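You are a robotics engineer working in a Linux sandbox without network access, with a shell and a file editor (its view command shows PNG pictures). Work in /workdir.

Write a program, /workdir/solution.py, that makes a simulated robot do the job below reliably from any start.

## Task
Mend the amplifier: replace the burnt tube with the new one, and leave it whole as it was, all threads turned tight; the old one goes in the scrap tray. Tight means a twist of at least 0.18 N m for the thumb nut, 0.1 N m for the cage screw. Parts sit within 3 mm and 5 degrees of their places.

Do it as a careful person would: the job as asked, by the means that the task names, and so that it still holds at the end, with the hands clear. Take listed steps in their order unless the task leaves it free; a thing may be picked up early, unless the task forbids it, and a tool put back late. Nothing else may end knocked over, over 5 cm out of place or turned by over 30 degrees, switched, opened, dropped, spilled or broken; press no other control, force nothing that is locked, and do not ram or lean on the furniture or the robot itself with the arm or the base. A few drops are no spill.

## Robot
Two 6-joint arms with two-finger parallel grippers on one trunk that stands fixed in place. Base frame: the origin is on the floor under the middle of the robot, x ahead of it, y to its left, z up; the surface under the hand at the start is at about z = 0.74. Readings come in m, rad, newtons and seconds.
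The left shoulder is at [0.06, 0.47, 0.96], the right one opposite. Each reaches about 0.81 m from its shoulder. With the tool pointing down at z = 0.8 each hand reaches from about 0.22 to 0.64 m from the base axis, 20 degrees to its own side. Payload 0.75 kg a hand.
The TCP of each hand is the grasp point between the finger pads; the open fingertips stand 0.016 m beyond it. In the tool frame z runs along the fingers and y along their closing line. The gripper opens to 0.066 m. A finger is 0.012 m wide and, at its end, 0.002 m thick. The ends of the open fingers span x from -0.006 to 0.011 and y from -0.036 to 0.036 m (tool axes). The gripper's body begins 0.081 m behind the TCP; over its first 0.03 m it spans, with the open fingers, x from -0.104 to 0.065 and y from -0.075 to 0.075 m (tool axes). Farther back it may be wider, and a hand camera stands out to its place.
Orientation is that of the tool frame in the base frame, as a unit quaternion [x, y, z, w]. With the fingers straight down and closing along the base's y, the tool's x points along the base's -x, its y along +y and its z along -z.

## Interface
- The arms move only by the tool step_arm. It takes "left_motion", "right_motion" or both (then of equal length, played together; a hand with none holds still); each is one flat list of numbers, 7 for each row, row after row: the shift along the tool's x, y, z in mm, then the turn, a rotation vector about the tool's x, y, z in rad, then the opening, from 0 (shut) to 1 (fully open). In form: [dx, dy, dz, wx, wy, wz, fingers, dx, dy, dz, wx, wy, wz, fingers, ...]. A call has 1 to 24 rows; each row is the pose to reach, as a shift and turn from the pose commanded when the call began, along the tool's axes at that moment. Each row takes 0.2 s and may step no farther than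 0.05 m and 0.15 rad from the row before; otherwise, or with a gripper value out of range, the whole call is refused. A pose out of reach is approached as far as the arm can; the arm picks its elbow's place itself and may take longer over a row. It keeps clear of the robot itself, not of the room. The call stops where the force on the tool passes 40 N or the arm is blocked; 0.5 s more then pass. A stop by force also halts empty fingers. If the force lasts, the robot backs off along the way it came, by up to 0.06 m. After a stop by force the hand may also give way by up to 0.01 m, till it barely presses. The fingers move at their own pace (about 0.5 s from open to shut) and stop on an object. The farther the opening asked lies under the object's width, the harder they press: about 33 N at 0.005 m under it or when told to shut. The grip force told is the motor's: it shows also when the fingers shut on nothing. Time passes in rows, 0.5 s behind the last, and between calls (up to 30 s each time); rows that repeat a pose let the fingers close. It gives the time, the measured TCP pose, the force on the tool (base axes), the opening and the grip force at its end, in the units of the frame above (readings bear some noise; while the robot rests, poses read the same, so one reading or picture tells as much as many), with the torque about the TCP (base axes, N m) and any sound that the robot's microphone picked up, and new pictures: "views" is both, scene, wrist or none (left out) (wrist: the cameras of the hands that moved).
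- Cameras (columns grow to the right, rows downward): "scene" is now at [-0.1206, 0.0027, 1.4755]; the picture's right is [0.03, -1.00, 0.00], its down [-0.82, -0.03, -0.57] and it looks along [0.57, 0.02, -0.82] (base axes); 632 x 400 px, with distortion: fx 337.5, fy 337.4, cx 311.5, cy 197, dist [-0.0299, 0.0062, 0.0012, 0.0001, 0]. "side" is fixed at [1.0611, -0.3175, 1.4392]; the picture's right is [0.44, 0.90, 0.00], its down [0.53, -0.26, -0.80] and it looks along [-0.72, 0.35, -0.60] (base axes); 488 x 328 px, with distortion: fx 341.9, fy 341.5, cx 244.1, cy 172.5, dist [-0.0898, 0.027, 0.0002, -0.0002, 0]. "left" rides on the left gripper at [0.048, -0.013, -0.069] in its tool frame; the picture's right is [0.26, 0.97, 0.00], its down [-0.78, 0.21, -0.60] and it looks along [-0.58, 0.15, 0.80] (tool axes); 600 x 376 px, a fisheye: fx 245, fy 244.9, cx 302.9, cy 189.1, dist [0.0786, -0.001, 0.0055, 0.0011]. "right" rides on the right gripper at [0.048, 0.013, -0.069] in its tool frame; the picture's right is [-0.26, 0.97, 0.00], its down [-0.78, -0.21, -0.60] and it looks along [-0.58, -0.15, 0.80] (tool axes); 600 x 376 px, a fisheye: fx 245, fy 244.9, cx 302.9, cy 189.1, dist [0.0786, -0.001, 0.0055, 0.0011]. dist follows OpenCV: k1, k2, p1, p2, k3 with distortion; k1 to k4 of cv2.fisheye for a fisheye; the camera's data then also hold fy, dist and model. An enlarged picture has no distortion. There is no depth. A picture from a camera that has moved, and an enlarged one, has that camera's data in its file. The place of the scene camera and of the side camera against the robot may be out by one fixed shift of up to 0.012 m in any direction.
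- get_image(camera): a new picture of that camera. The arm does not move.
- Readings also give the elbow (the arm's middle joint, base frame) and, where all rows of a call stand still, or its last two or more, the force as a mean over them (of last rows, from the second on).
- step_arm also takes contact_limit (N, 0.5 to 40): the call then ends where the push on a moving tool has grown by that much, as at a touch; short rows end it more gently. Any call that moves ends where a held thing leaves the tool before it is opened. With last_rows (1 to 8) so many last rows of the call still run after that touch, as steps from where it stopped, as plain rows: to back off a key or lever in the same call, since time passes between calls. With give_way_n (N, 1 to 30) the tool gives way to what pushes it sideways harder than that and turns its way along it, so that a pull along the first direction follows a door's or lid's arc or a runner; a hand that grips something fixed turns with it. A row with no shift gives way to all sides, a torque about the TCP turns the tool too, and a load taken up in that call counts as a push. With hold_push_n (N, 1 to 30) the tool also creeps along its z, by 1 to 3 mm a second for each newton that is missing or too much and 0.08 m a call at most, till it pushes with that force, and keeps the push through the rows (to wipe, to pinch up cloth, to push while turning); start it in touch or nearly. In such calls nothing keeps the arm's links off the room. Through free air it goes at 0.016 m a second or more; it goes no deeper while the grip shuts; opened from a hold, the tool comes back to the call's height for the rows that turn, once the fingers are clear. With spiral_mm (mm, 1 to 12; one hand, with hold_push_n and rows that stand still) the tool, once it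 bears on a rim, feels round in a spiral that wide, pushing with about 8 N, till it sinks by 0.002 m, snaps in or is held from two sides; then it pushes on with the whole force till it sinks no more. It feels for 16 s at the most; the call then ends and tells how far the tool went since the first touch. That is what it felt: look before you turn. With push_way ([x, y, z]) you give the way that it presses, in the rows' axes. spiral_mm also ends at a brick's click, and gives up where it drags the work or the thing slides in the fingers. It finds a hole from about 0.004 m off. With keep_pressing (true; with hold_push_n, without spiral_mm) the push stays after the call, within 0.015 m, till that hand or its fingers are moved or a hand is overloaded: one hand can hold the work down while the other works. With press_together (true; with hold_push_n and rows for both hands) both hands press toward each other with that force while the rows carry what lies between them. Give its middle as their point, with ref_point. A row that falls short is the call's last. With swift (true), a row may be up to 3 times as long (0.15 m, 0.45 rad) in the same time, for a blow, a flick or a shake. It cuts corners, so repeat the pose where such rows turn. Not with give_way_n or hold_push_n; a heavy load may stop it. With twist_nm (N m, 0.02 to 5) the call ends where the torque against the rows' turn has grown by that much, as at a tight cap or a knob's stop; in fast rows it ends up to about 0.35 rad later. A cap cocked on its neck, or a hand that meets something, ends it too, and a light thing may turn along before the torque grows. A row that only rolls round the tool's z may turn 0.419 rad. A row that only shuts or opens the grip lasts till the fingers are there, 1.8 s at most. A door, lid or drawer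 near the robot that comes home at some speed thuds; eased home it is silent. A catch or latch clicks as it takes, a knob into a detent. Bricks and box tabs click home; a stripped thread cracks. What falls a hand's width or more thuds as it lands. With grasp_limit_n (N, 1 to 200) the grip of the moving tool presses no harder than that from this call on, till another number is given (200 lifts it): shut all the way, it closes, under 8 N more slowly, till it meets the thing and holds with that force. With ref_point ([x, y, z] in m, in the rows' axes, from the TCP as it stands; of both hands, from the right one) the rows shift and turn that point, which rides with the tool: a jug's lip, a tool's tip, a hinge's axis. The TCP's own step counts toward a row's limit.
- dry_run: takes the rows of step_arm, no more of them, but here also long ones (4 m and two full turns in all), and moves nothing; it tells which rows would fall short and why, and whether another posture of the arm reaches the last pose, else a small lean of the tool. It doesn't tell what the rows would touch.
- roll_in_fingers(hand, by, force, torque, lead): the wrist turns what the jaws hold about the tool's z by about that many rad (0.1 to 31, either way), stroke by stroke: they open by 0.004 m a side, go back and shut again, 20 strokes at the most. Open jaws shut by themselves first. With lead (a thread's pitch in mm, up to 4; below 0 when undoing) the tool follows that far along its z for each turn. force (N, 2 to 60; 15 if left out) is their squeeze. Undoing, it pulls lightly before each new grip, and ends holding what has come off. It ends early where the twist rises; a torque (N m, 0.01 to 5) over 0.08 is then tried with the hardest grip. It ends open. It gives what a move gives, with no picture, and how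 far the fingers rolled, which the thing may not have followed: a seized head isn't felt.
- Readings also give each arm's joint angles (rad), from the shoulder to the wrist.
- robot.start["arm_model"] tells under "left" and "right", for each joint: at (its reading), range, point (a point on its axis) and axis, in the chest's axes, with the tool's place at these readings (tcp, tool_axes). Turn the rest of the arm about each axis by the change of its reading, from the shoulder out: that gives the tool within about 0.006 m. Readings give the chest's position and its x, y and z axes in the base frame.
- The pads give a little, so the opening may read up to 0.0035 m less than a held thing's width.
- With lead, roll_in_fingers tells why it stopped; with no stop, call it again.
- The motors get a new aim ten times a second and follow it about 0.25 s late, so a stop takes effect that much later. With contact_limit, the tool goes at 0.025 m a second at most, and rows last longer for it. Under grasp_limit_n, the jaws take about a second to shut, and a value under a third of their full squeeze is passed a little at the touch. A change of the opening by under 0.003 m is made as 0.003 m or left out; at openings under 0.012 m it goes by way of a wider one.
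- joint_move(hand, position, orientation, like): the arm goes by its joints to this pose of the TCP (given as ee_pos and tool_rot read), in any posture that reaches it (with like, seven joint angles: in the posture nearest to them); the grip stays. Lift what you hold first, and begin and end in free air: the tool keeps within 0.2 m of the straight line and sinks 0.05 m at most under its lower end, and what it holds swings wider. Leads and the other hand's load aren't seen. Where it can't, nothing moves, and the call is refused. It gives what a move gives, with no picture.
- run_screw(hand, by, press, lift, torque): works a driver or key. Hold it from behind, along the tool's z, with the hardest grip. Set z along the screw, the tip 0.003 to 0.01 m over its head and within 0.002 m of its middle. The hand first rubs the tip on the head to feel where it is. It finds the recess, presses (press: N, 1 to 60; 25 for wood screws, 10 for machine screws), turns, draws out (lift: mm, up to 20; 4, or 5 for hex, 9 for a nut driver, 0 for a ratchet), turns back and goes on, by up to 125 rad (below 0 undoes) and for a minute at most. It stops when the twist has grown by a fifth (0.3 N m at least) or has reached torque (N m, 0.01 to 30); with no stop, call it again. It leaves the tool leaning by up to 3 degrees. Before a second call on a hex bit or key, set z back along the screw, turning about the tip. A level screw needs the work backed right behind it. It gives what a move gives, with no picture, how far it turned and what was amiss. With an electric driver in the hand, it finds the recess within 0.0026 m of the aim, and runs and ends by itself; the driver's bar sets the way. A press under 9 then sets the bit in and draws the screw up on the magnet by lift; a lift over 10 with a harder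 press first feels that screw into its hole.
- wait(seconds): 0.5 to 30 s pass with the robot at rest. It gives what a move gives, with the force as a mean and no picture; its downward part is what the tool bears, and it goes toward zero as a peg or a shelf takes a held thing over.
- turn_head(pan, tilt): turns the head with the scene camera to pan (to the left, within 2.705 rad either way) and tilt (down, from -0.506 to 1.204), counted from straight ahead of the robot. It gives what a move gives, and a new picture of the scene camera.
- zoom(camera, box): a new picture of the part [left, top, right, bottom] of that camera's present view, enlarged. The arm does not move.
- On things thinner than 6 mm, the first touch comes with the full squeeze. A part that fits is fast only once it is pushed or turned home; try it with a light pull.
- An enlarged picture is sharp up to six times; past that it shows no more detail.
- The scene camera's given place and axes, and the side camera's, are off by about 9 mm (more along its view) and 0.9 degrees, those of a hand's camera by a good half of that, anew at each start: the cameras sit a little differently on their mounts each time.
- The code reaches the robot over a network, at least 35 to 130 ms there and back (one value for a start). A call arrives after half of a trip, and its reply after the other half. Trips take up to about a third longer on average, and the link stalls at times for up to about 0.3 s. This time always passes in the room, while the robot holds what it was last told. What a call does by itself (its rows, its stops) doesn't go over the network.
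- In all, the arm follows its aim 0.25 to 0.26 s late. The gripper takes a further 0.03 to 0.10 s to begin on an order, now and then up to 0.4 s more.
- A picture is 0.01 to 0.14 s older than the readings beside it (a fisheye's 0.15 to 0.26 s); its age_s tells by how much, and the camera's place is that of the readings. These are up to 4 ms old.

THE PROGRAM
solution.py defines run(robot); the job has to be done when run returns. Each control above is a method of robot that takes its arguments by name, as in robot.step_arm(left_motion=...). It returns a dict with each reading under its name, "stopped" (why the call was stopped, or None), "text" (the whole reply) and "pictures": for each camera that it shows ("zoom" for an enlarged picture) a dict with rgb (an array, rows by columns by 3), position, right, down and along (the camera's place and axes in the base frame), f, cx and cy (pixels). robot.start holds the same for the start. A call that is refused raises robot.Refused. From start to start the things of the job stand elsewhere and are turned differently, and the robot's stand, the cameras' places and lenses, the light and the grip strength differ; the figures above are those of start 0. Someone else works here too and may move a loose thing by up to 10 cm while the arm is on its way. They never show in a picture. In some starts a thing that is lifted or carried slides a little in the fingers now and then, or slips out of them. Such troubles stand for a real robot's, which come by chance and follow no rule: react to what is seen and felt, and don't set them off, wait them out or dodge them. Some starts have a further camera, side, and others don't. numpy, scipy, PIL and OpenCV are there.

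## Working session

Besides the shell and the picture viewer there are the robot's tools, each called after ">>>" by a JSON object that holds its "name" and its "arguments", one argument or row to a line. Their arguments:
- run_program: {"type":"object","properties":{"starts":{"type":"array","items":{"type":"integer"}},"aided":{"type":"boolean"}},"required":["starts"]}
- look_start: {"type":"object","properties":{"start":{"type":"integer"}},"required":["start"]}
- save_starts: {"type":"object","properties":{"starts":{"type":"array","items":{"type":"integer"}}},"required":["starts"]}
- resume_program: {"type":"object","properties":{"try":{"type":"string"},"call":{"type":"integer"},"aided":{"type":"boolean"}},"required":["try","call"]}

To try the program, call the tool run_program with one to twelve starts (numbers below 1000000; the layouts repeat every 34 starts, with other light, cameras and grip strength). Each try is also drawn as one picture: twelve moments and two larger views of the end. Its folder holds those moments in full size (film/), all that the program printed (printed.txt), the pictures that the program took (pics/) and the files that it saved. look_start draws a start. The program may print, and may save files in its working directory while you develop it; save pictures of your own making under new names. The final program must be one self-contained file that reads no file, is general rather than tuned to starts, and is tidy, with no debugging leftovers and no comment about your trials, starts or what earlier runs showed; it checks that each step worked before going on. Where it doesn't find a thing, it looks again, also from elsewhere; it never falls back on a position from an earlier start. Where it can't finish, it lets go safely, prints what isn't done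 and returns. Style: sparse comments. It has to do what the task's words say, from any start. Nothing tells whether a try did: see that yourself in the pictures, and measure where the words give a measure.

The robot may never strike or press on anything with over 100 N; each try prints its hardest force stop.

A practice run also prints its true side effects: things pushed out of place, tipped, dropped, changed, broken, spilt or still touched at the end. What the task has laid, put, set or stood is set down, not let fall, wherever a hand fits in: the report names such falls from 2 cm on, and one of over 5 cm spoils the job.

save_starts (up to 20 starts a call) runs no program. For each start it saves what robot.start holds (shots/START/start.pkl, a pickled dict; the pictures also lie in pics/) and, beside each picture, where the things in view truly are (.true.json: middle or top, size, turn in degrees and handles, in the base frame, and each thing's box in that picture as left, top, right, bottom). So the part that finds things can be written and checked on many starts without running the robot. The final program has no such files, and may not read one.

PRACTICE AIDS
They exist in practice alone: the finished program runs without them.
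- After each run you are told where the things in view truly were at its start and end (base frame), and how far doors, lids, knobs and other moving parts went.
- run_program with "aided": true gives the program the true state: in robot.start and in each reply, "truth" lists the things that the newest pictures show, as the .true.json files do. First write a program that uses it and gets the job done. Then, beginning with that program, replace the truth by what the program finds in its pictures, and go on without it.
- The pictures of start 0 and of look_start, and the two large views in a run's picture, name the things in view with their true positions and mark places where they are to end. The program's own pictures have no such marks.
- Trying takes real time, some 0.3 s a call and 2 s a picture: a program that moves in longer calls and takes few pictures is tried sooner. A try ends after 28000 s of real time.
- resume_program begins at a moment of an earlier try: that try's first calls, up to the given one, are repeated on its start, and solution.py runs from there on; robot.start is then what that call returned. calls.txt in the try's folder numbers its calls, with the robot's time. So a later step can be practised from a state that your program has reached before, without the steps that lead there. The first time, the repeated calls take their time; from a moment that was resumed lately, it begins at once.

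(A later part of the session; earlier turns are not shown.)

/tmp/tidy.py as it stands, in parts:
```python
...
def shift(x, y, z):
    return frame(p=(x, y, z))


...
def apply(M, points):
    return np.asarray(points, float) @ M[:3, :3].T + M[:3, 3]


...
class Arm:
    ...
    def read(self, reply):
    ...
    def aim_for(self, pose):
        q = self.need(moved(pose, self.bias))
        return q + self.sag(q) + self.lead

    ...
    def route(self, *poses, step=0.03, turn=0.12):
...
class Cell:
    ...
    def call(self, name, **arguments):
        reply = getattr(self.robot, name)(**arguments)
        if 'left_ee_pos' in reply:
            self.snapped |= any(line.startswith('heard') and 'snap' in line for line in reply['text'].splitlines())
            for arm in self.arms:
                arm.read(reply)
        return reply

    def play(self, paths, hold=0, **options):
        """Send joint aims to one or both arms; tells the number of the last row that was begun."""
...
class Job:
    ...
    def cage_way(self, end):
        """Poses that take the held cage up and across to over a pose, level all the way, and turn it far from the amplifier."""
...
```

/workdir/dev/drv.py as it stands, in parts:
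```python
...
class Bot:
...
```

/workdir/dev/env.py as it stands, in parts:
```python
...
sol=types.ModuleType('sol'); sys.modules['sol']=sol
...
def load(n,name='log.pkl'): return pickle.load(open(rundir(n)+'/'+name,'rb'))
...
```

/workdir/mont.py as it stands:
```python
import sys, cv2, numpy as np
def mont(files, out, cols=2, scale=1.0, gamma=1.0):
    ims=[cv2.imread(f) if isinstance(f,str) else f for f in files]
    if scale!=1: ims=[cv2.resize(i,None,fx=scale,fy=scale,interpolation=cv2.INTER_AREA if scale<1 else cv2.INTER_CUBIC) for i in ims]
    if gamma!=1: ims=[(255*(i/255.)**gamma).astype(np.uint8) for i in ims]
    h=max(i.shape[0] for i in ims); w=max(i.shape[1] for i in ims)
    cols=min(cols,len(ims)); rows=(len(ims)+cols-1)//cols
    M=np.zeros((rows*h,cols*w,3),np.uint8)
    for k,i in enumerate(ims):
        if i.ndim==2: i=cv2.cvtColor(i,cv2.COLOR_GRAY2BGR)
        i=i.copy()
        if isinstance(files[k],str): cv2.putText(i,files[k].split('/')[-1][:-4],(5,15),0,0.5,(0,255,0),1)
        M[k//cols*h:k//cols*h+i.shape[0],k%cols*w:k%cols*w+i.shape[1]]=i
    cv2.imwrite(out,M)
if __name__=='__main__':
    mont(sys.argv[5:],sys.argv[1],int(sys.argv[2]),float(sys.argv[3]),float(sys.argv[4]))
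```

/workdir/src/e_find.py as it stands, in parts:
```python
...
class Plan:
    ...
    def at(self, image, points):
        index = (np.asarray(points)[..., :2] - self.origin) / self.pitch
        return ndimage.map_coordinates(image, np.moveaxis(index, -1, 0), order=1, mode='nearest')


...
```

View /workdir/runs/093_start623/film.png

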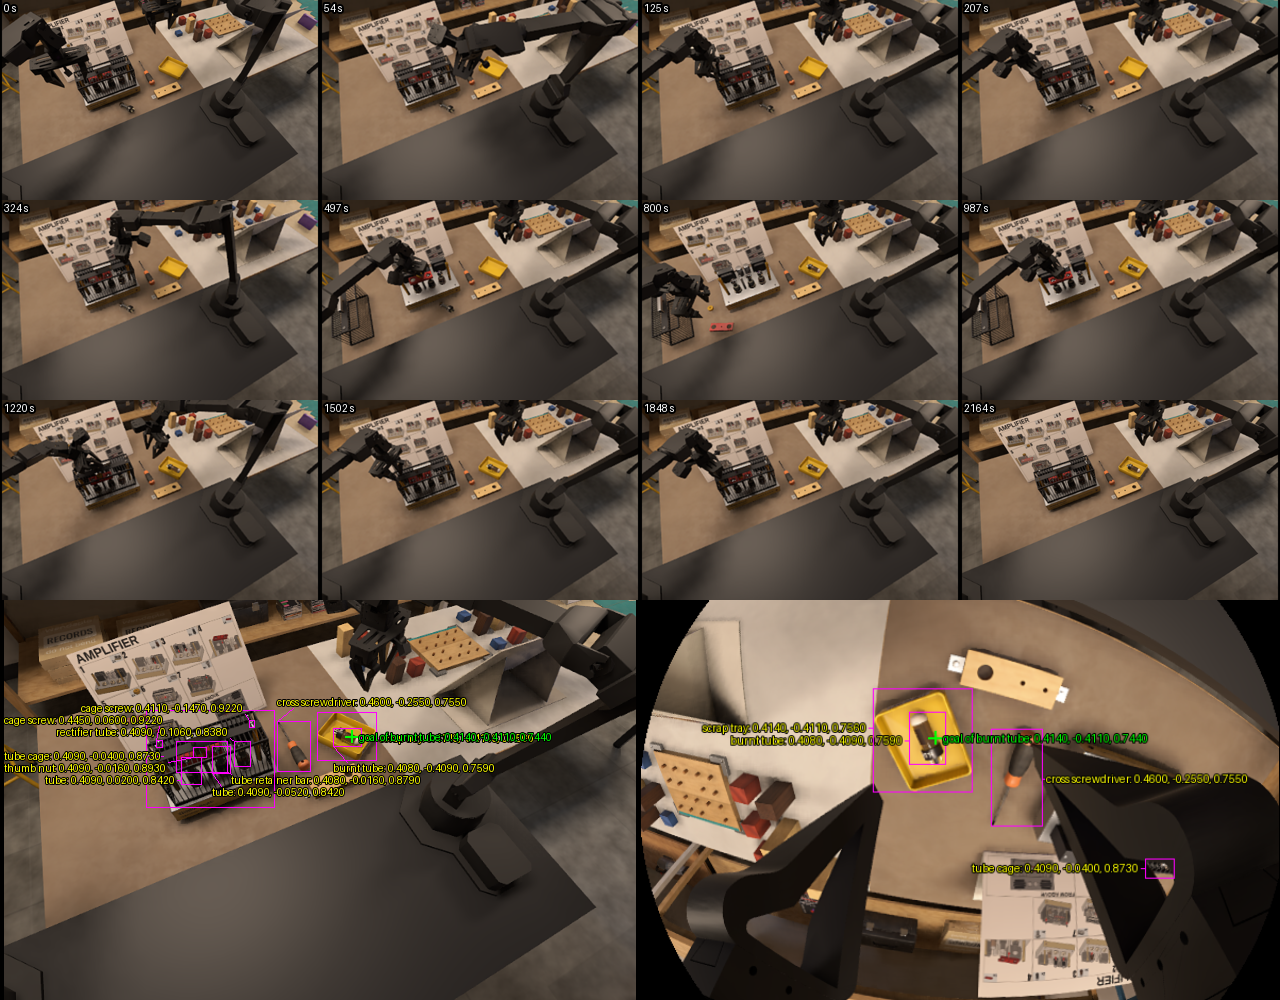

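```bash
cd /workdir && for d in 078_start317 078_start320 081_start351 088_start453 088_start490 089_start537 093_start623; do echo "== $d"; sed -n '/===== cageon\|===== on$/,$p' runs/$d/log.txt | grep -v "^#   miss\| zoom \|get_image\|dry_run\|^# fit" | grep -B3 -m1 "TROUBLE something has slipped" | cut -c1-210; done; cat runs/082_start456/printed.txt; ls runs/082_start456
```

```text
== 078_start317
== 078_start320
== 081_start351
639 1177.9 l lower<come_down<grasp n=6 tip=[428.6 327.9 874.3] tilt=[42.5 -0.5] q6=2.253 bend=2.26 w=30.0 sq=0 F=[3.2 0.4 4.9] 
640 1179.0 l set_grip<grasp<fetch n=1 tip=[428.5 328.1 873.5] tilt=[42.4 -0.3] q6=2.251 bend=2.26 w=13.7 sq=33 F=[-0.9 -1.3  1.3] 
641 1181.4 l go<cage_on<attempt n=13 tip=[431.9 329.7 951.1] tilt=[46.4  4.6] q6=1.892 bend=2.19 w=0.0 sq=26 F=[ 0.7 -0.2  1.7] stopped in row 6 (left hand): the held thing left the tool; the commanded pose is 
# TROUBLE something has slipped out of the left hand Lost ['cage_on:501', 'go:293', 'drive:282', 'play:367']
== 088_start453
574 1018.8 l set_grip<grasp<fetch n=1 tip=[429.  330.9 875. ] tilt=[42.5 -1.1] q6=2.258 bend=2.27 w=13.7 sq=33 F=[-0.2 -1.1  6.1] 
575 1022.0 l go<cage_on<attempt n=13 tip=[ 430.5  331.6 1076.4] tilt=[42.7 -0.8] q6=0.872 bend=1.86 w=13.7 sq=33 F=[  1.1  -2.3 -13.7] 
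576 1027.5 l go<cage_on<attempt n=24 tip=[ 406.9   32.3 1087.3] tilt=[  0.2 -43.1] q6=-1.056 bend=1.09 w=0.0 sq=26 F=[ 5.8 -4.2  4. ] heard: thud, thud, thud, thud | stopped in row 22 (left hand): the held thin
# TROUBLE something has slipped out of the left hand Lost ['cage_on:487', 'go:292', 'drive:281', 'play:366']
== 088_start490
473 864.1 l set_grip<grasp<fetch n=1 tip=[408.4 395.3 873.1] tilt=[32.4 12.8] q6=1.614 bend=2.22 w=13.7 sq=33 F=[-3.5  0.8  5.1] 
474 867.3 l go<cage_on<attempt n=12 tip=[ 409.4  396.2 1074.4] tilt=[32.7 13. ] q6=0.895 bend=1.77 w=13.7 sq=33 F=[  2.   -0.9 -12.9] 
475 873.3 l go<cage_on<attempt n=24 tip=[ 439.1  111.7 1084.4] tilt=[  0.4 -35.6] q6=-1.227 bend=1.03 w=0.0 sq=26 F=[-2.6  1.4 -3.4] heard: thud, thud, thud, thud | stopped in row 24 (left hand): the held thing
# TROUBLE something has slipped out of the left hand Lost ['cage_on:487', 'go:292', 'drive:281', 'play:366']
== 089_start537
665 1262.9 l lower<line_up_cage<cage_on n=3 tip=[359.5 -15.1 947.2] tilt=[  0.9 -43.3] q6=-1.412 bend=1.45 w=4.2 sq=33 F=[-0.3  3.5  2.9] stops so far: 4, the hardest at 41 N
# heads 1.66 [[-18.0, 8.4, 16.0], [-18.4, -4.1, 16.4]] [ 0.1 -1.   2.6]
668 1265.6 l place<hover<line_up_cage n=7 tip=[356.2 -34.1 969.2] tilt=[  2.6 -43.7] q6=-1.285 bend=1.38 w=0.0 sq=25 F=[-0.9 -0.4  0.4] stops so far: 4, the hardest at 41 N | stopped in row 5 (left hand): the h
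# TROUBLE something has slipped out of the left hand Lost ['cage_on:498', 'line_up_cage:471', 'hover:242', 'place_logged:38', 'place:231', 'drive:281', 'play:366']
== 093_start623
619 1123.0 l lower<grasp<fetch n=6 tip=[426.3 329.6 875. ] tilt=[42.3  0.2] q6=2.225 bend=2.26 w=29.9 sq=0 F=[ 0.9 -3.   4.8] 
620 1124.3 l set_grip<grasp<fetch n=1 tip=[425.9 329.9 874.5] tilt=[42.3  0.2] q6=2.227 bend=2.27 w=13.5 sq=33 F=[ 0.5 -2.5  4.4] 
621 1127.1 l go<cage_on<attempt n=13 tip=[ 430.   332.2 1010.2] tilt=[46.2  6.8] q6=1.559 bend=2.07 w=0.0 sq=26 F=[ 1.8 -0.2  2.3] heard: thud | stopped in row 9 (left hand): the held thing left the tool; the c
# TROUBLE something has slipped out of the left hand Lost ['cage_on:522', 'go:292', 'drive:281', 'play:366']
plug the new tube in: the new tube does not sit well in the fingers
put the cage back: something has slipped out of the left hand
put the cage back: the fingers did not get hold
put the cage back: the fingers did not get hold
put the cage back: the fingers did not get hold
put the cage back: the fingers did not get hold
Not done: put the cage back; tighten the left cage screw; tighten the right cage screw
calls.txt
film
film.png
pics
printed.txt
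solution.py
```

```bash
cd /workdir && rm -f v/a.png && python - <<'E'
import cv2,numpy as np
ims=[cv2.imread(f'runs/{d}/film.png')[600:1000,0:640] for d in '082_start456 088_start453 088_start490 089_start537'.split()]
cv2.imwrite('v/a.png',np.vstack([np.hstack(ims[:2]),np.hstack(ims[2:])]))
E
```

```text
(no output)
```

View /workdir/v/a.png

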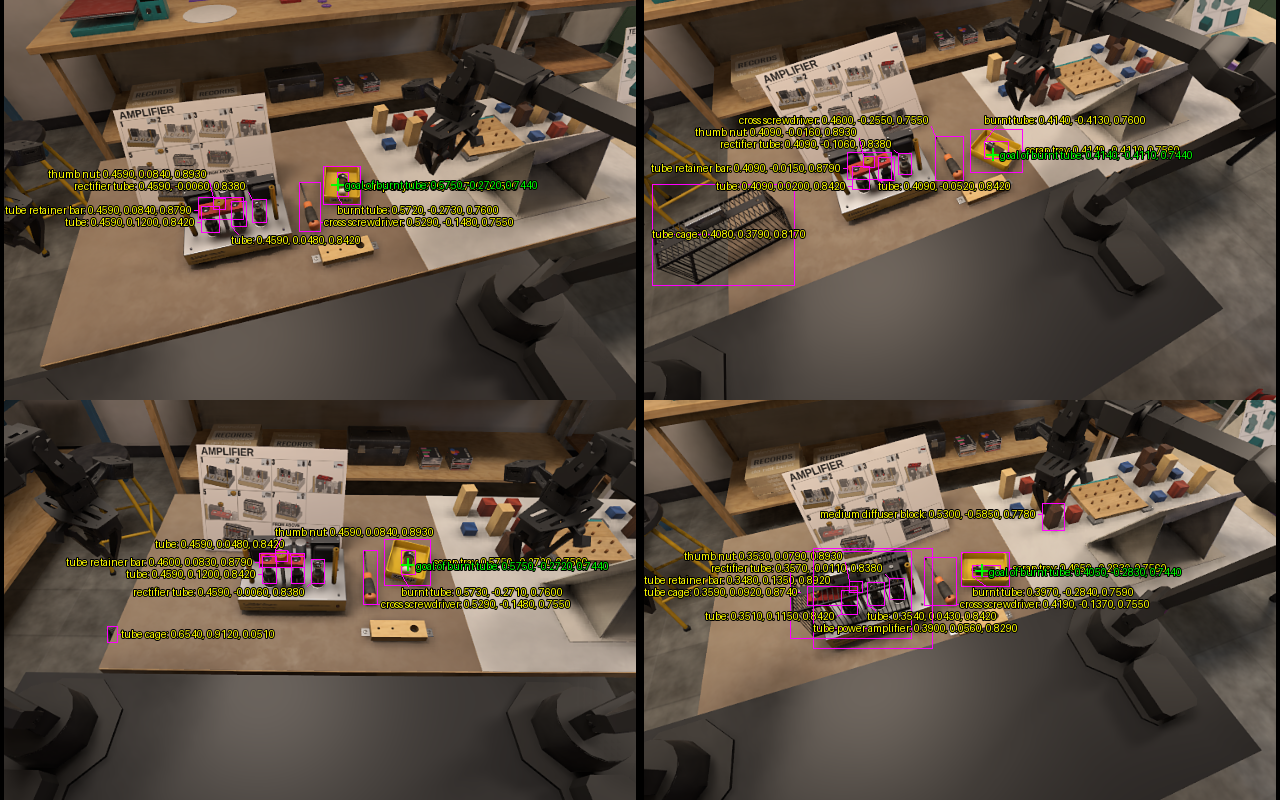

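```bash
cd /workdir && sed -n '574,579p' runs/088_start453/calls.txt | cut -c1-420; echo; grep -n "^57[4-7] " runs/088_start453/log.txt | cut -c1-420; grep -n "^47[4-5] " runs/088_start490/log.txt | cut -c1-420; ls runs/088_start453/film; grep -n "left the tool" runs/082_start456/calls.txt | cut -c1-300
```

```text
574 1018.8 s step_arm
575 1022.0 s step_arm
576 1027.5 s step_arm
577 1028.5 s step_arm
578 1030.1 s step_arm
579 1030.9 s joint_move

882:574 1018.8 l set_grip<grasp<fetch n=1 tip=[429.  330.9 875. ] tilt=[42.5 -1.1] q6=2.258 bend=2.27 w=13.7 sq=33 F=[-0.2 -1.1  6.1] 
883:575 1022.0 l go<cage_on<attempt n=13 tip=[ 430.5  331.6 1076.4] tilt=[42.7 -0.8] q6=0.872 bend=1.86 w=13.7 sq=33 F=[  1.1  -2.3 -13.7] 
884:576 1027.5 l go<cage_on<attempt n=24 tip=[ 406.9   32.3 1087.3] tilt=[  0.2 -43.1] q6=-1.056 bend=1.09 w=0.0 sq=26 F=[ 5.8 -4.2  4. ] heard: thud, thud, thud, thud | stopped in row 22 (left hand): the held thing left the tool; the commanded pose is now the measured one
886:577 1028.5 r go<travel<rest n=1 tip=[ 299.9 -380.7 1044.6] tilt=[ 0.3 -0. ] q6=-0.083 bend=1.71 w=65.8 sq=0 F=[ 2.5  2.7 -3.3] heard: thud, thud
751:474 867.3 l go<cage_on<attempt n=12 tip=[ 409.4  396.2 1074.4] tilt=[32.7 13. ] q6=0.895 bend=1.77 w=13.7 sq=33 F=[  2.   -0.9 -12.9] 
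752:475 873.3 l go<cage_on<attempt n=24 tip=[ 439.1  111.7 1084.4] tilt=[  0.4 -35.6] q6=-1.227 bend=1.03 w=0.0 sq=26 F=[-2.6  1.4 -3.4] heard: thud, thud, thud, thud | stopped in row 24 (left hand): the held thing left the tool; the commanded pose is now the measured one
00_0s.png
01_41s.png
02_114s.png
03_171s.png
04_247s.png
05_347s.png
06_533s.png
07_738s.png
08_911s.png
09_1065s.png
10_1318s.png
11_1493s.png
```

```bash
cd /workdir && ls runs/088_start453/*.pkl | tail -5 && cat dev/env.py | head -30 && cat > solution.py <<'E'
exec(open('/workdir/dev/drv.py').read())
exec(open('/workdir/dev/ck.py').read().split('\n',1)[1])
def run(robot):
    global LOG,BOT
    LOG=open('log.txt','w'); bot=BOT=Bot(robot); os.makedirs('s',exist_ok=True)
    class U(pickle.Unpickler):
        def persistent_load(s,i): return bot if i=='bot' else next(p for p in vars(sol).values() if isinstance(p,sol.Part) and p.name==i[5:])
    job=bot.job=U(open(_g.glob('/workdir/runs/088_start453/ck_*nuttight.pkl')[0],'rb')).load()
    for a in job.cell.arms: a.read(robot.start)
    arm=job.left; amp=job.amp[arm]; arm.held=inv(job.grips[CAGE]); arm.load=Z*3.0; arm.grip=0.0
    over=lambda up: amp@shift(0,-0.0045,up)@inv(arm.held)
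    top,*across=job.cage_way(over(0))
    arm.aim=arm.aim_for(top)
    path=arm.route(*across,over(0.145),step=0.02); print(len(path))
    def show(tag):
        r=job.cell.call('get_image',camera='scene'); cv2.imwrite(f's/{tag}.png',r['pictures']['scene']['rgb'][...,::-1])
        print(tag,(apply(arm.pose,TIPS)*1000).round(),round(arm.width*1000,1),[(t['name'],t['centre'],t['yaw'],t['tilt']) for t in r.get('truth') or [] if 'cage' in t['name']][:1])
    show('00')
    for k in range(0,len(path),3):
        try: job.cell.play({arm:path[k:k+3]})
        except Exception as e: print('lost',e); arm.held=None; show(f'{k+3:02d}'); break
        show(f'{k+3:02d}')
E
```

```text
runs/088_start453/ck_855.4_nuton.pkl
runs/088_start453/ck_95.2_amp.pkl
runs/088_start453/ck_994.8_nuttight.pkl
runs/088_start453/fits.pkl
runs/088_start453/shots.pkl
import glob as _g, pickle, sys, time, os
import types
sol=types.ModuleType('sol'); sys.modules['sol']=sol
for _f in sorted(_g.glob('/workdir/src/[a-y]_*.py')): exec(compile(open(_f).read(),_f,'exec'),sol.__dict__)
globals().update({k:v for k,v in sol.__dict__.items() if not k.startswith('__')})
np.set_printoptions(precision=4,suppress=True,linewidth=170)
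class Rec:
    def __init__(s,robot):
        s.robot=robot; s.log=[('start',{},robot.start)]; s.Refused=robot.Refused; s.start=robot.start
    def __getattr__(s,name):
        def f(**kw):
            r=getattr(s.robot,name)(**kw); s.log.append((name,kw,r)); return r
        return f
    def save(s,fn='log.pkl'): pickle.dump(s.log,open(fn,'wb'))
def rundir(n): return _g.glob(f'/workdir/runs/{n:03d}_*')[0]
def load(n,name='log.pkl'): return pickle.load(open(rundir(n)+'/'+name,'rb'))
def truth(start):
    import json; out={}
    for f in _g.glob(f'/workdir/shots/{start%34}/pics/*.true.json'):
        for t in json.load(open(f))['things']:
            n=t['name']
            if n=='tube' and t['tilt']>10: n='new tube'
            out[n]=t
    return out
def start_no(): return int(os.getcwd().split('start')[-1].split('_')[0])
SHOTS={}
def keep(name,v):
    SHOTS[name]=dict(rgb=v.rgb,focal=v.focal,centre=v.centre,model=v.model,dist=v.dist,pose=v.pose.copy(),tool=v.owner.pose if hasattr(v.owner,'pose') else None); 
    os.makedirs('s',exist_ok=True); cv2.imwrite(f's/{name}.png',v.rgb[...,::-1]); return v
def shot(d):
```

>>> {"name": "resume_program", "arguments": {
  "try": "088_start453",
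  "call": 575,
  "aided": true
}}

```text
start 453: the program ran to its end; ended at 1037 s after 25 calls; force stops 0; side effects: pa cage is still touched; picture: runs/094_start453/film.png
truly, at the start (base frame, m): tube retainer bar middle [0.409, -0.016, 0.879], turned -90.0 degrees; tube cage middle [0.409, -0.04, 0.873], turned -90.0 degrees; rectifier tube middle [0.409, -0.106, 0.838], turned -90.0 degrees; tube middle [0.409, -0.052, 0.842], turned -90.0 degrees; tube middle [0.284, -0.078, 0.755], turned 104.0 degrees; thumb nut middle [0.409, -0.016, 0.893], turned -90.0 degrees; cage screw middle [0.409, 0.068, 0.916], turned -90.0 degrees; burnt tube middle [0.409, 0.02, 0.842], turned -90.0 degrees; scrap top [0.414, -0.411, 0.744], turned -58.0 degrees; tube power amplifier middle [0.445, -0.04, 0.829], turned -90.0 degrees; cross screwdriver middle [0.46, -0.255, 0.755], turned 0.0 degrees; scrap tray middle [0.414, -0.411, 0.756], turned -58.0 degrees
truly, at the end (base frame, m): tube retainer bar middle [0.409, -0.015, 0.879], turned -88.0 degrees; tube cage middle [0.399, -0.041, 1.042], turned -90.0 degrees; rectifier tube middle [0.409, -0.106, 0.838], turned -90.0 degrees; tube middle [0.409, -0.052, 0.842], turned -90.0 degrees; tube middle [0.409, 0.02, 0.842], turned -91.0 degrees; thumb nut middle [0.409, -0.016, 0.893], turned 77.0 degrees; cage screw middle [0.399, 0.068, 1.079], turned 51.0 degrees; cage screw middle [0.398, -0.145, 1.09], turned 36.0 degrees; burnt tube middle [0.414, -0.413, 0.76], turned -134.0 degrees; scrap top [0.414, -0.411, 0.744], turned -58.0 degrees; scrap tray middle [0.414, -0.411, 0.756], turned -58.0 degrees; tube power amplifier middle [0.445, -0.04, 0.829], turned -90.0 degrees;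 cross screwdriver middle [0.46, -0.255, 0.755], turned 0.0 degrees; leaflet middle [0.704, -0.029, 0.873], turned -82.0 degrees
35
00 [ 430.  331. 1076.] 13.7 [('tube cage', [0.42, 0.329, 1.014], -2.0, 1)]
03 [ 426.  314. 1090.] 13.7 [('tube cage', [0.416, 0.312, 1.026], -12.0, 2)]
06 [ 423.  296. 1096.] 13.7 [('tube cage', [0.414, 0.296, 1.033], -22.0, 2)]
09 [ 423.  278. 1096.] 13.7 [('tube cage', [0.414, 0.281, 1.033], -31.0, 2)]
12 [ 422.  260. 1097.] 13.7 [('tube cage', [0.415, 0.264, 1.034], -40.0, 2)]
15 [ 419.  240. 1098.] 13.7 [('tube cage', [0.413, 0.245, 1.034], -51.0, 2)]
18 [ 415.  213. 1100.] 13.7 [('tube cage', [0.412, 0.22, 1.036], -66.0, 2)]
21 [ 410.  183. 1101.] 13.7 [('tube cage', [0.411, 0.19, 1.038], -84.0, 3)]
24 [ 408.  137. 1103.] 13.7 [('tube cage', [0.409, 0.144, 1.039], -90.0, 2)]
27 [ 404.   82. 1105.] 13.7 [('tube cage', [0.406, 0.089, 1.041], -90.0, 2)]
30 [ 400.   26. 1106.] 13.7 [('tube cage', [0.402, 0.034, 1.042], -90.0, 2)]
33 [ 398.  -29. 1108.] 13.7 [('tube cage', [0.399, -0.022, 1.043], -90.0, 3)]
36 [ 398.  -47. 1107.] 13.7 [('tube cage', [0.399, -0.041, 1.042], -90.0, 4)]
```

```bash
cd /workdir && python - <<'E'
import glob,re
rows=[]
for d in sorted(glob.glob('runs/089_*')+glob.glob('runs/090_*')+glob.glob('runs/093_*')):
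    L=open(d+'/log.txt').read().splitlines()
    for i,l in enumerate(L):
        if l.startswith('# close'):
            m=float(l.split()[2]); nxt=[x for x in L[i+1:i+4] if x.startswith('# fit')]
            if nxt and 'zoom' in L[i+1]:
                s=float(nxt[0].split()[-1]); at=re.search(r'at \[(.*?)\]',nxt[0])[1].split()
                rows.append((round(m+s,2),round(m,2),s,d[5:],at[:2]))
for r in sorted(rows): print(*r)
E
grep -n "def find_tube" -A36 src/e_find.py
```

```text
0.25 0.17 0.08 093_start605 ['627.', '-537.4']
0.3 0.23 0.07 089_start518 ['593.1', '-587.']
0.34 0.26 0.08 089_start518 ['590.8', '-588.4']
0.37 0.22 0.15 089_start518 ['342.3', '-637.']
0.38 0.26 0.12 093_start605 ['513.9', '-643.2']
0.38 0.26 0.12 093_start605 ['718.7', '-568.3']
0.39 0.26 0.13 089_start518 ['592.7', '-587.1']
0.4 0.24 0.16 090_start586 ['385.2', '-634.5']
0.42 0.26 0.16 089_start518 ['376.5', '-83.9']
0.44 0.29 0.15 089_start518 ['351.3', '-636.1']
0.45 0.29 0.16 089_start518 ['361.5', '-186.3']
0.48 0.28 0.2 089_start518 ['281.6', '-620.4']
0.48 0.28 0.2 093_start605 ['259.1', '190.8']
0.49 0.28 0.21 093_start605 ['177.3', '184.9']
0.5 0.27 0.23 089_start518 ['407.8', '-656.6']
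0.51 0.28 0.23 089_start518 ['690.8', '-428.9']
0.51 0.29 0.22 093_start605 ['624.2', '-491.8']
0.51 0.3 0.21 089_start518 ['338.4', '-185.9']
0.54 0.32 0.22 093_start605 ['177.1', '178.3']
0.56 0.29 0.27 089_start518 ['338.', '-191.4']
0.57 0.29 0.28 089_start518 ['337.6', '-191.1']
0.57 0.3 0.27 089_start518 ['337.6', '-191.7']
0.57 0.3 0.27 089_start518 ['337.7', '-191.6']
0.61 0.29 0.32 089_start518 ['691.2', '-429.2']
0.61 0.31 0.3 089_start518 ['351.1', '-171.8']
0.61 0.31 0.3 089_start518 ['365.4', '-119.2']
0.62 0.28 0.34 093_start605 ['177.8', '187.3']
0.73 0.42 0.31 093_start605 ['619.7', '-632.2']
0.75 0.41 0.34 089_start518 ['348.5', '-191.4']
0.77 0.41 0.36 090_start586 ['347.2', '-190.4']
0.8 0.44 0.36 093_start626 ['362.6', '-70.3']
0.84 0.35 0.49 093_start620 ['348.8', '-193.6']
0.84 0.44 0.4 093_start595 ['367.6', '-333.5']
0.86 0.42 0.44 093_start597 ['344.', '-335.1']
0.87 0.45 0.42 090_start575 ['407.1', '-15.8']
0.88 0.43 0.45 089_start514 ['307.1', '-1.1']
0.89 0.38 0.51 093_start605 ['621.6', '-90.3']
0.89 0.44 0.45 090_start592 ['361.8', '-70.3']
0.89 0.48 0.41 090_start562 ['339.8', '-377.7']
0.9 0.47 0.43 090_start571 ['593.8', '-334.6']
0.92 0.41 0.51 089_start531 ['267.2', '-233.2']
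0.92 0.42 0.5 090_start565 ['266.6', '-234.3']
0.92 0.46 0.46 093_start630 ['339.3', '-378.8']
0.92 0.49 0.43 090_start564 ['311.6', '-197.3']
0.93 0.47 0.46 089_start541 ['407.7', '-16.4']
0.94 0.44 0.5 093_start599 ['270.7', '-236.']
0.94 0.49 0.45 089_start558 ['362.2', '-71.4']
0.95 0.46 0.49 090_start561 ['365.5', '-334.5']
0.95 0.47 0.48 089_start518 ['369.2', '-298.7']
0.95 0.48 0.47 090_start582 ['310.9', '2.1']
0.95 0.52 0.43 093_start596 ['339.7', '-378.2']
0.96 0.46 0.5 089_start537 ['597.3', '-331.']
0.96 0.47 0.49 089_start511 ['330.1', '-363.3']
0.96 0.51 0.45 089_start537 ['199.', '-9.9']
0.97 0.46 0.51 090_start560 ['371.6', '-338.9']
0.97 0.46 0.51 093_start616 ['307.3', '-2.8']
0.97 0.5 0.47 089_start524 ['361.4', '-70.8']
0.97 0.5 0.47 089_start525 ['305.9', '40.6']
0.97 0.52 0.45 090_start571 ['198.7', '-9.2']
0.98 0.48 0.5 089_start519 ['234.1', '-67.2']
1.0 0.52 0.48 090_start593 ['309.9', '42.8']
1.01 0.53 0.48 093_start605 ['199.', '-9.3']
1.05 0.54 0.51 093_start627 ['306.4', '42.5']
1.06 0.51 0.55 089_start521 ['260.6', '-96.6']
1.07 0.52 0.55 090_start589 ['260.1', '-96.3']
1.07 0.53 0.54 093_start623 ['260.7', '-96.8']
1.08 0.54 0.54 089_start555 ['261.', '-95.4']
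1.4 0.68 0.72 089_start525 ['335.3', '-200.9']
1.44 0.69 0.75 093_start627 ['337.', '-201.9']
1.47 0.72 0.75 090_start593 ['336.1', '-200.6']
190:def find_tube(table, views, allowed):
191-    """A dark grey tube that lies on the table or stands in the block, and the merit of its fit."""
192-    dark = np.nan_to_num(-table.bright - 3 * (table.red + table.yellow), nan=1).clip(0, 1)
193-    wide = ndimage.minimum_filter(ndimage.uniform_filter(dark * ~table.amp, 3) > 0.5, 19)
194-    wide = ndimage.maximum_filter(wide, 21) | ndimage.binary_dilation(table.amp, iterations=4)
195-    guesses = [(M @ frame(rot(Z * turn) @ rot(Y * 1.66)) @ shift(0, side, -0.033), (4, 4, 14), (12, 4, 0))
196-               for M in table.oblongs(dark * (allowed & ~wide), np.where(wide, 0.6, 1 - dark), 72, 22)
197-               for turn in (0, np.pi) for side in (-0.006, 0, 0.006)]
198-    guesses += [(moved(M, Z * 0.004), (10, 10, 3), (0, 0, 0))
199-                for M in table.oblongs((table.yellow < 0.06) & allowed, (table.yellow > 0.08) & (table.bright > 0), 24, 24, 2)]
200-    fits = [fit(tube_shape, fit(tube_shape, M, near, *limits, 1.4)[0], near, *np.multiply(limits, 0.6), 0.7)
201-            for M, *limits in guesses if len(near := facing(views, M[:3, 3], 4)) > 1]
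202-    along = lambda image, M: table.at(np.nan_to_num(image), apply(M, np.outer(np.linspace(-0.012, 0.078, 30), Z)))
203-    # The screwdriver's handle is grey as well, but has orange ends.
204-    fits = [(M, merit) for M, merit in fits if (along(table.red, M) > 0.15).sum() < 4]
205-    pale = lambda M: (M[2, 2] < 0.7) * (1 - along(dark, M)[4:27].mean())
206-    return max(fits, key=lambda found: found[1] - 0.2 * pale(found[0]), default=(None, 0.0))
207-
208-
209-def find_tray(table, views):
210-    """The middle of the yellow tray's rim, and the merit of its fit."""
211-    yellow = table.yellow > 0.4
212-    fits = [fit(tray_shape, M, near, (14, 14, 0), (0, 0, 8), 0.7)
213-            for M in table.oblongs(yellow, ~yellow, 110, 140, 2) if (near := facing(views, M[:3, 3], 5))]
214-    return max(fits, key=lambda found: found[1], default=(None, 0.0))
```

```bash
cd /workdir && cp -r src old/src_093 && grep -n "lay_down\|bring_down\|take_up\|tube_grips\|locate_tube\|hand_to_right\|last_views" src/g_job.py && sed -n 845,860p src/g_job.py && grep -n "class Lost" -A10 src/*.py && cat /tmp/ed.py
```

```text
668:    def hand_to_right(self):
674:    def bring_down(self, spots, boxes, width):
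694:    def lay_down(self, width):
699:        self.bring_down([spot for spot, _ in spots if clearance(spot[None, :3, 3], boxes) > 0.07][:24], boxes, width)
731:        self.bring_down(spots, rim + self.obstacles(arm), BASE)
742:    def locate_tube(self, views, skip):
768:    def tube_grips(self, tube, table):
792:    def take_up(self, tube, table):
795:        pose = self.first_possible(arm, self.tube_grips(tube, table))
804:    def last_views(self):
811:        views = self.last_views()
813:            if self.take_up(*self.locate_tube(views, lambda table: table.tray)):
815:            self.lay_down(GLASS)
930:                tube, table = self.locate_tube(self.last_views(), lambda table: norm(table.xy - apply(new, Z * 0.03)[:2]) < 0.025)
933:                self.take_up(tube, table)
935:            self.hand_to_right()
941:                self.hand_to_right()
995:            self.park(self.part) if self.part else self.hand_to_right()
997:            self.lay_down(BASE)

    def inspect_tube(self):
        """Turn the left hand's tube before the right camera to learn how it sits and where its key line is."""
        arm, rows, misses, line = self.left, [], [], np.zeros(180)
        outward = ring(1 / MM, 0, count=180)[:, :3]
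        wall = 0.0167 * outward + Z * np.linspace(0.0025, 0.0145, 9)[:, None, None]
        for roll in np.linspace(2.62, -2.62, 6) * (1 if arm.q[5] > 0 else -1):
            arm.roll(roll, hold=2)
            guess = arm.pose @ arm.held
            view = self.side_view(guess)
            tube, merit = self.see_tube(tube_foot_shape, guess, [view], (8, 4, 12), (0, 8, 0))
            if merit > 0.3:
                local, front = inv(guess) @ tube, unit(apply(inv(tube), view.eye) * [1, 1, 0])
                across = np.cross(Z, front)
                rows.append([*across[:2], 1])
                misses.append([local[:3, 3] @ across, local[:3, 2] @ across, local[2, 3]])
src/a_geom.py:21:class Lost(Trouble):
src/a_geom.py-22-    """A held thing is no longer in the fingers; the cell keeps where that happened."""
src/a_geom.py-23-
src/a_geom.py-24-    def __init__(self, arm):
src/a_geom.py-25-        super().__init__(f'something has slipped out of the {arm.side} hand')
src/a_geom.py-26-        arm.cell.fallen, arm.held = arm.pose @ arm.held, None
src/a_geom.py-27-
src/a_geom.py-28-
src/a_geom.py-29-# ---------------------------------------------------------------- geometry
src/a_geom.py-30-
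src/a_geom.py-31-def rot(v):
def sub(p,a,b,cnt=1):
    s=open(p).read()
    assert s.count(a)>=1,('missing',a[:60])
    assert cnt==0 or s.count(a)==cnt,('count',s.count(a),a[:60])
    open(p,'w').write(s.replace(a,b))
def between(p,a,b,new):
    s=open(p).read(); assert s.count(a)==1,('a',s.count(a),a); i=s.index(a); j=s.index(b,i+1)
    open(p,'w').write(s[:i]+new+s[j:])
G='/workdir/src/g_job.py'; B='/workdir/src/b_arm.py'; E='/workdir/src/e_find.py'; T='/workdir/src/f_thread.py'; D='/workdir/src/d_parts.py'; A='/workdir/src/a_geom.py'
```

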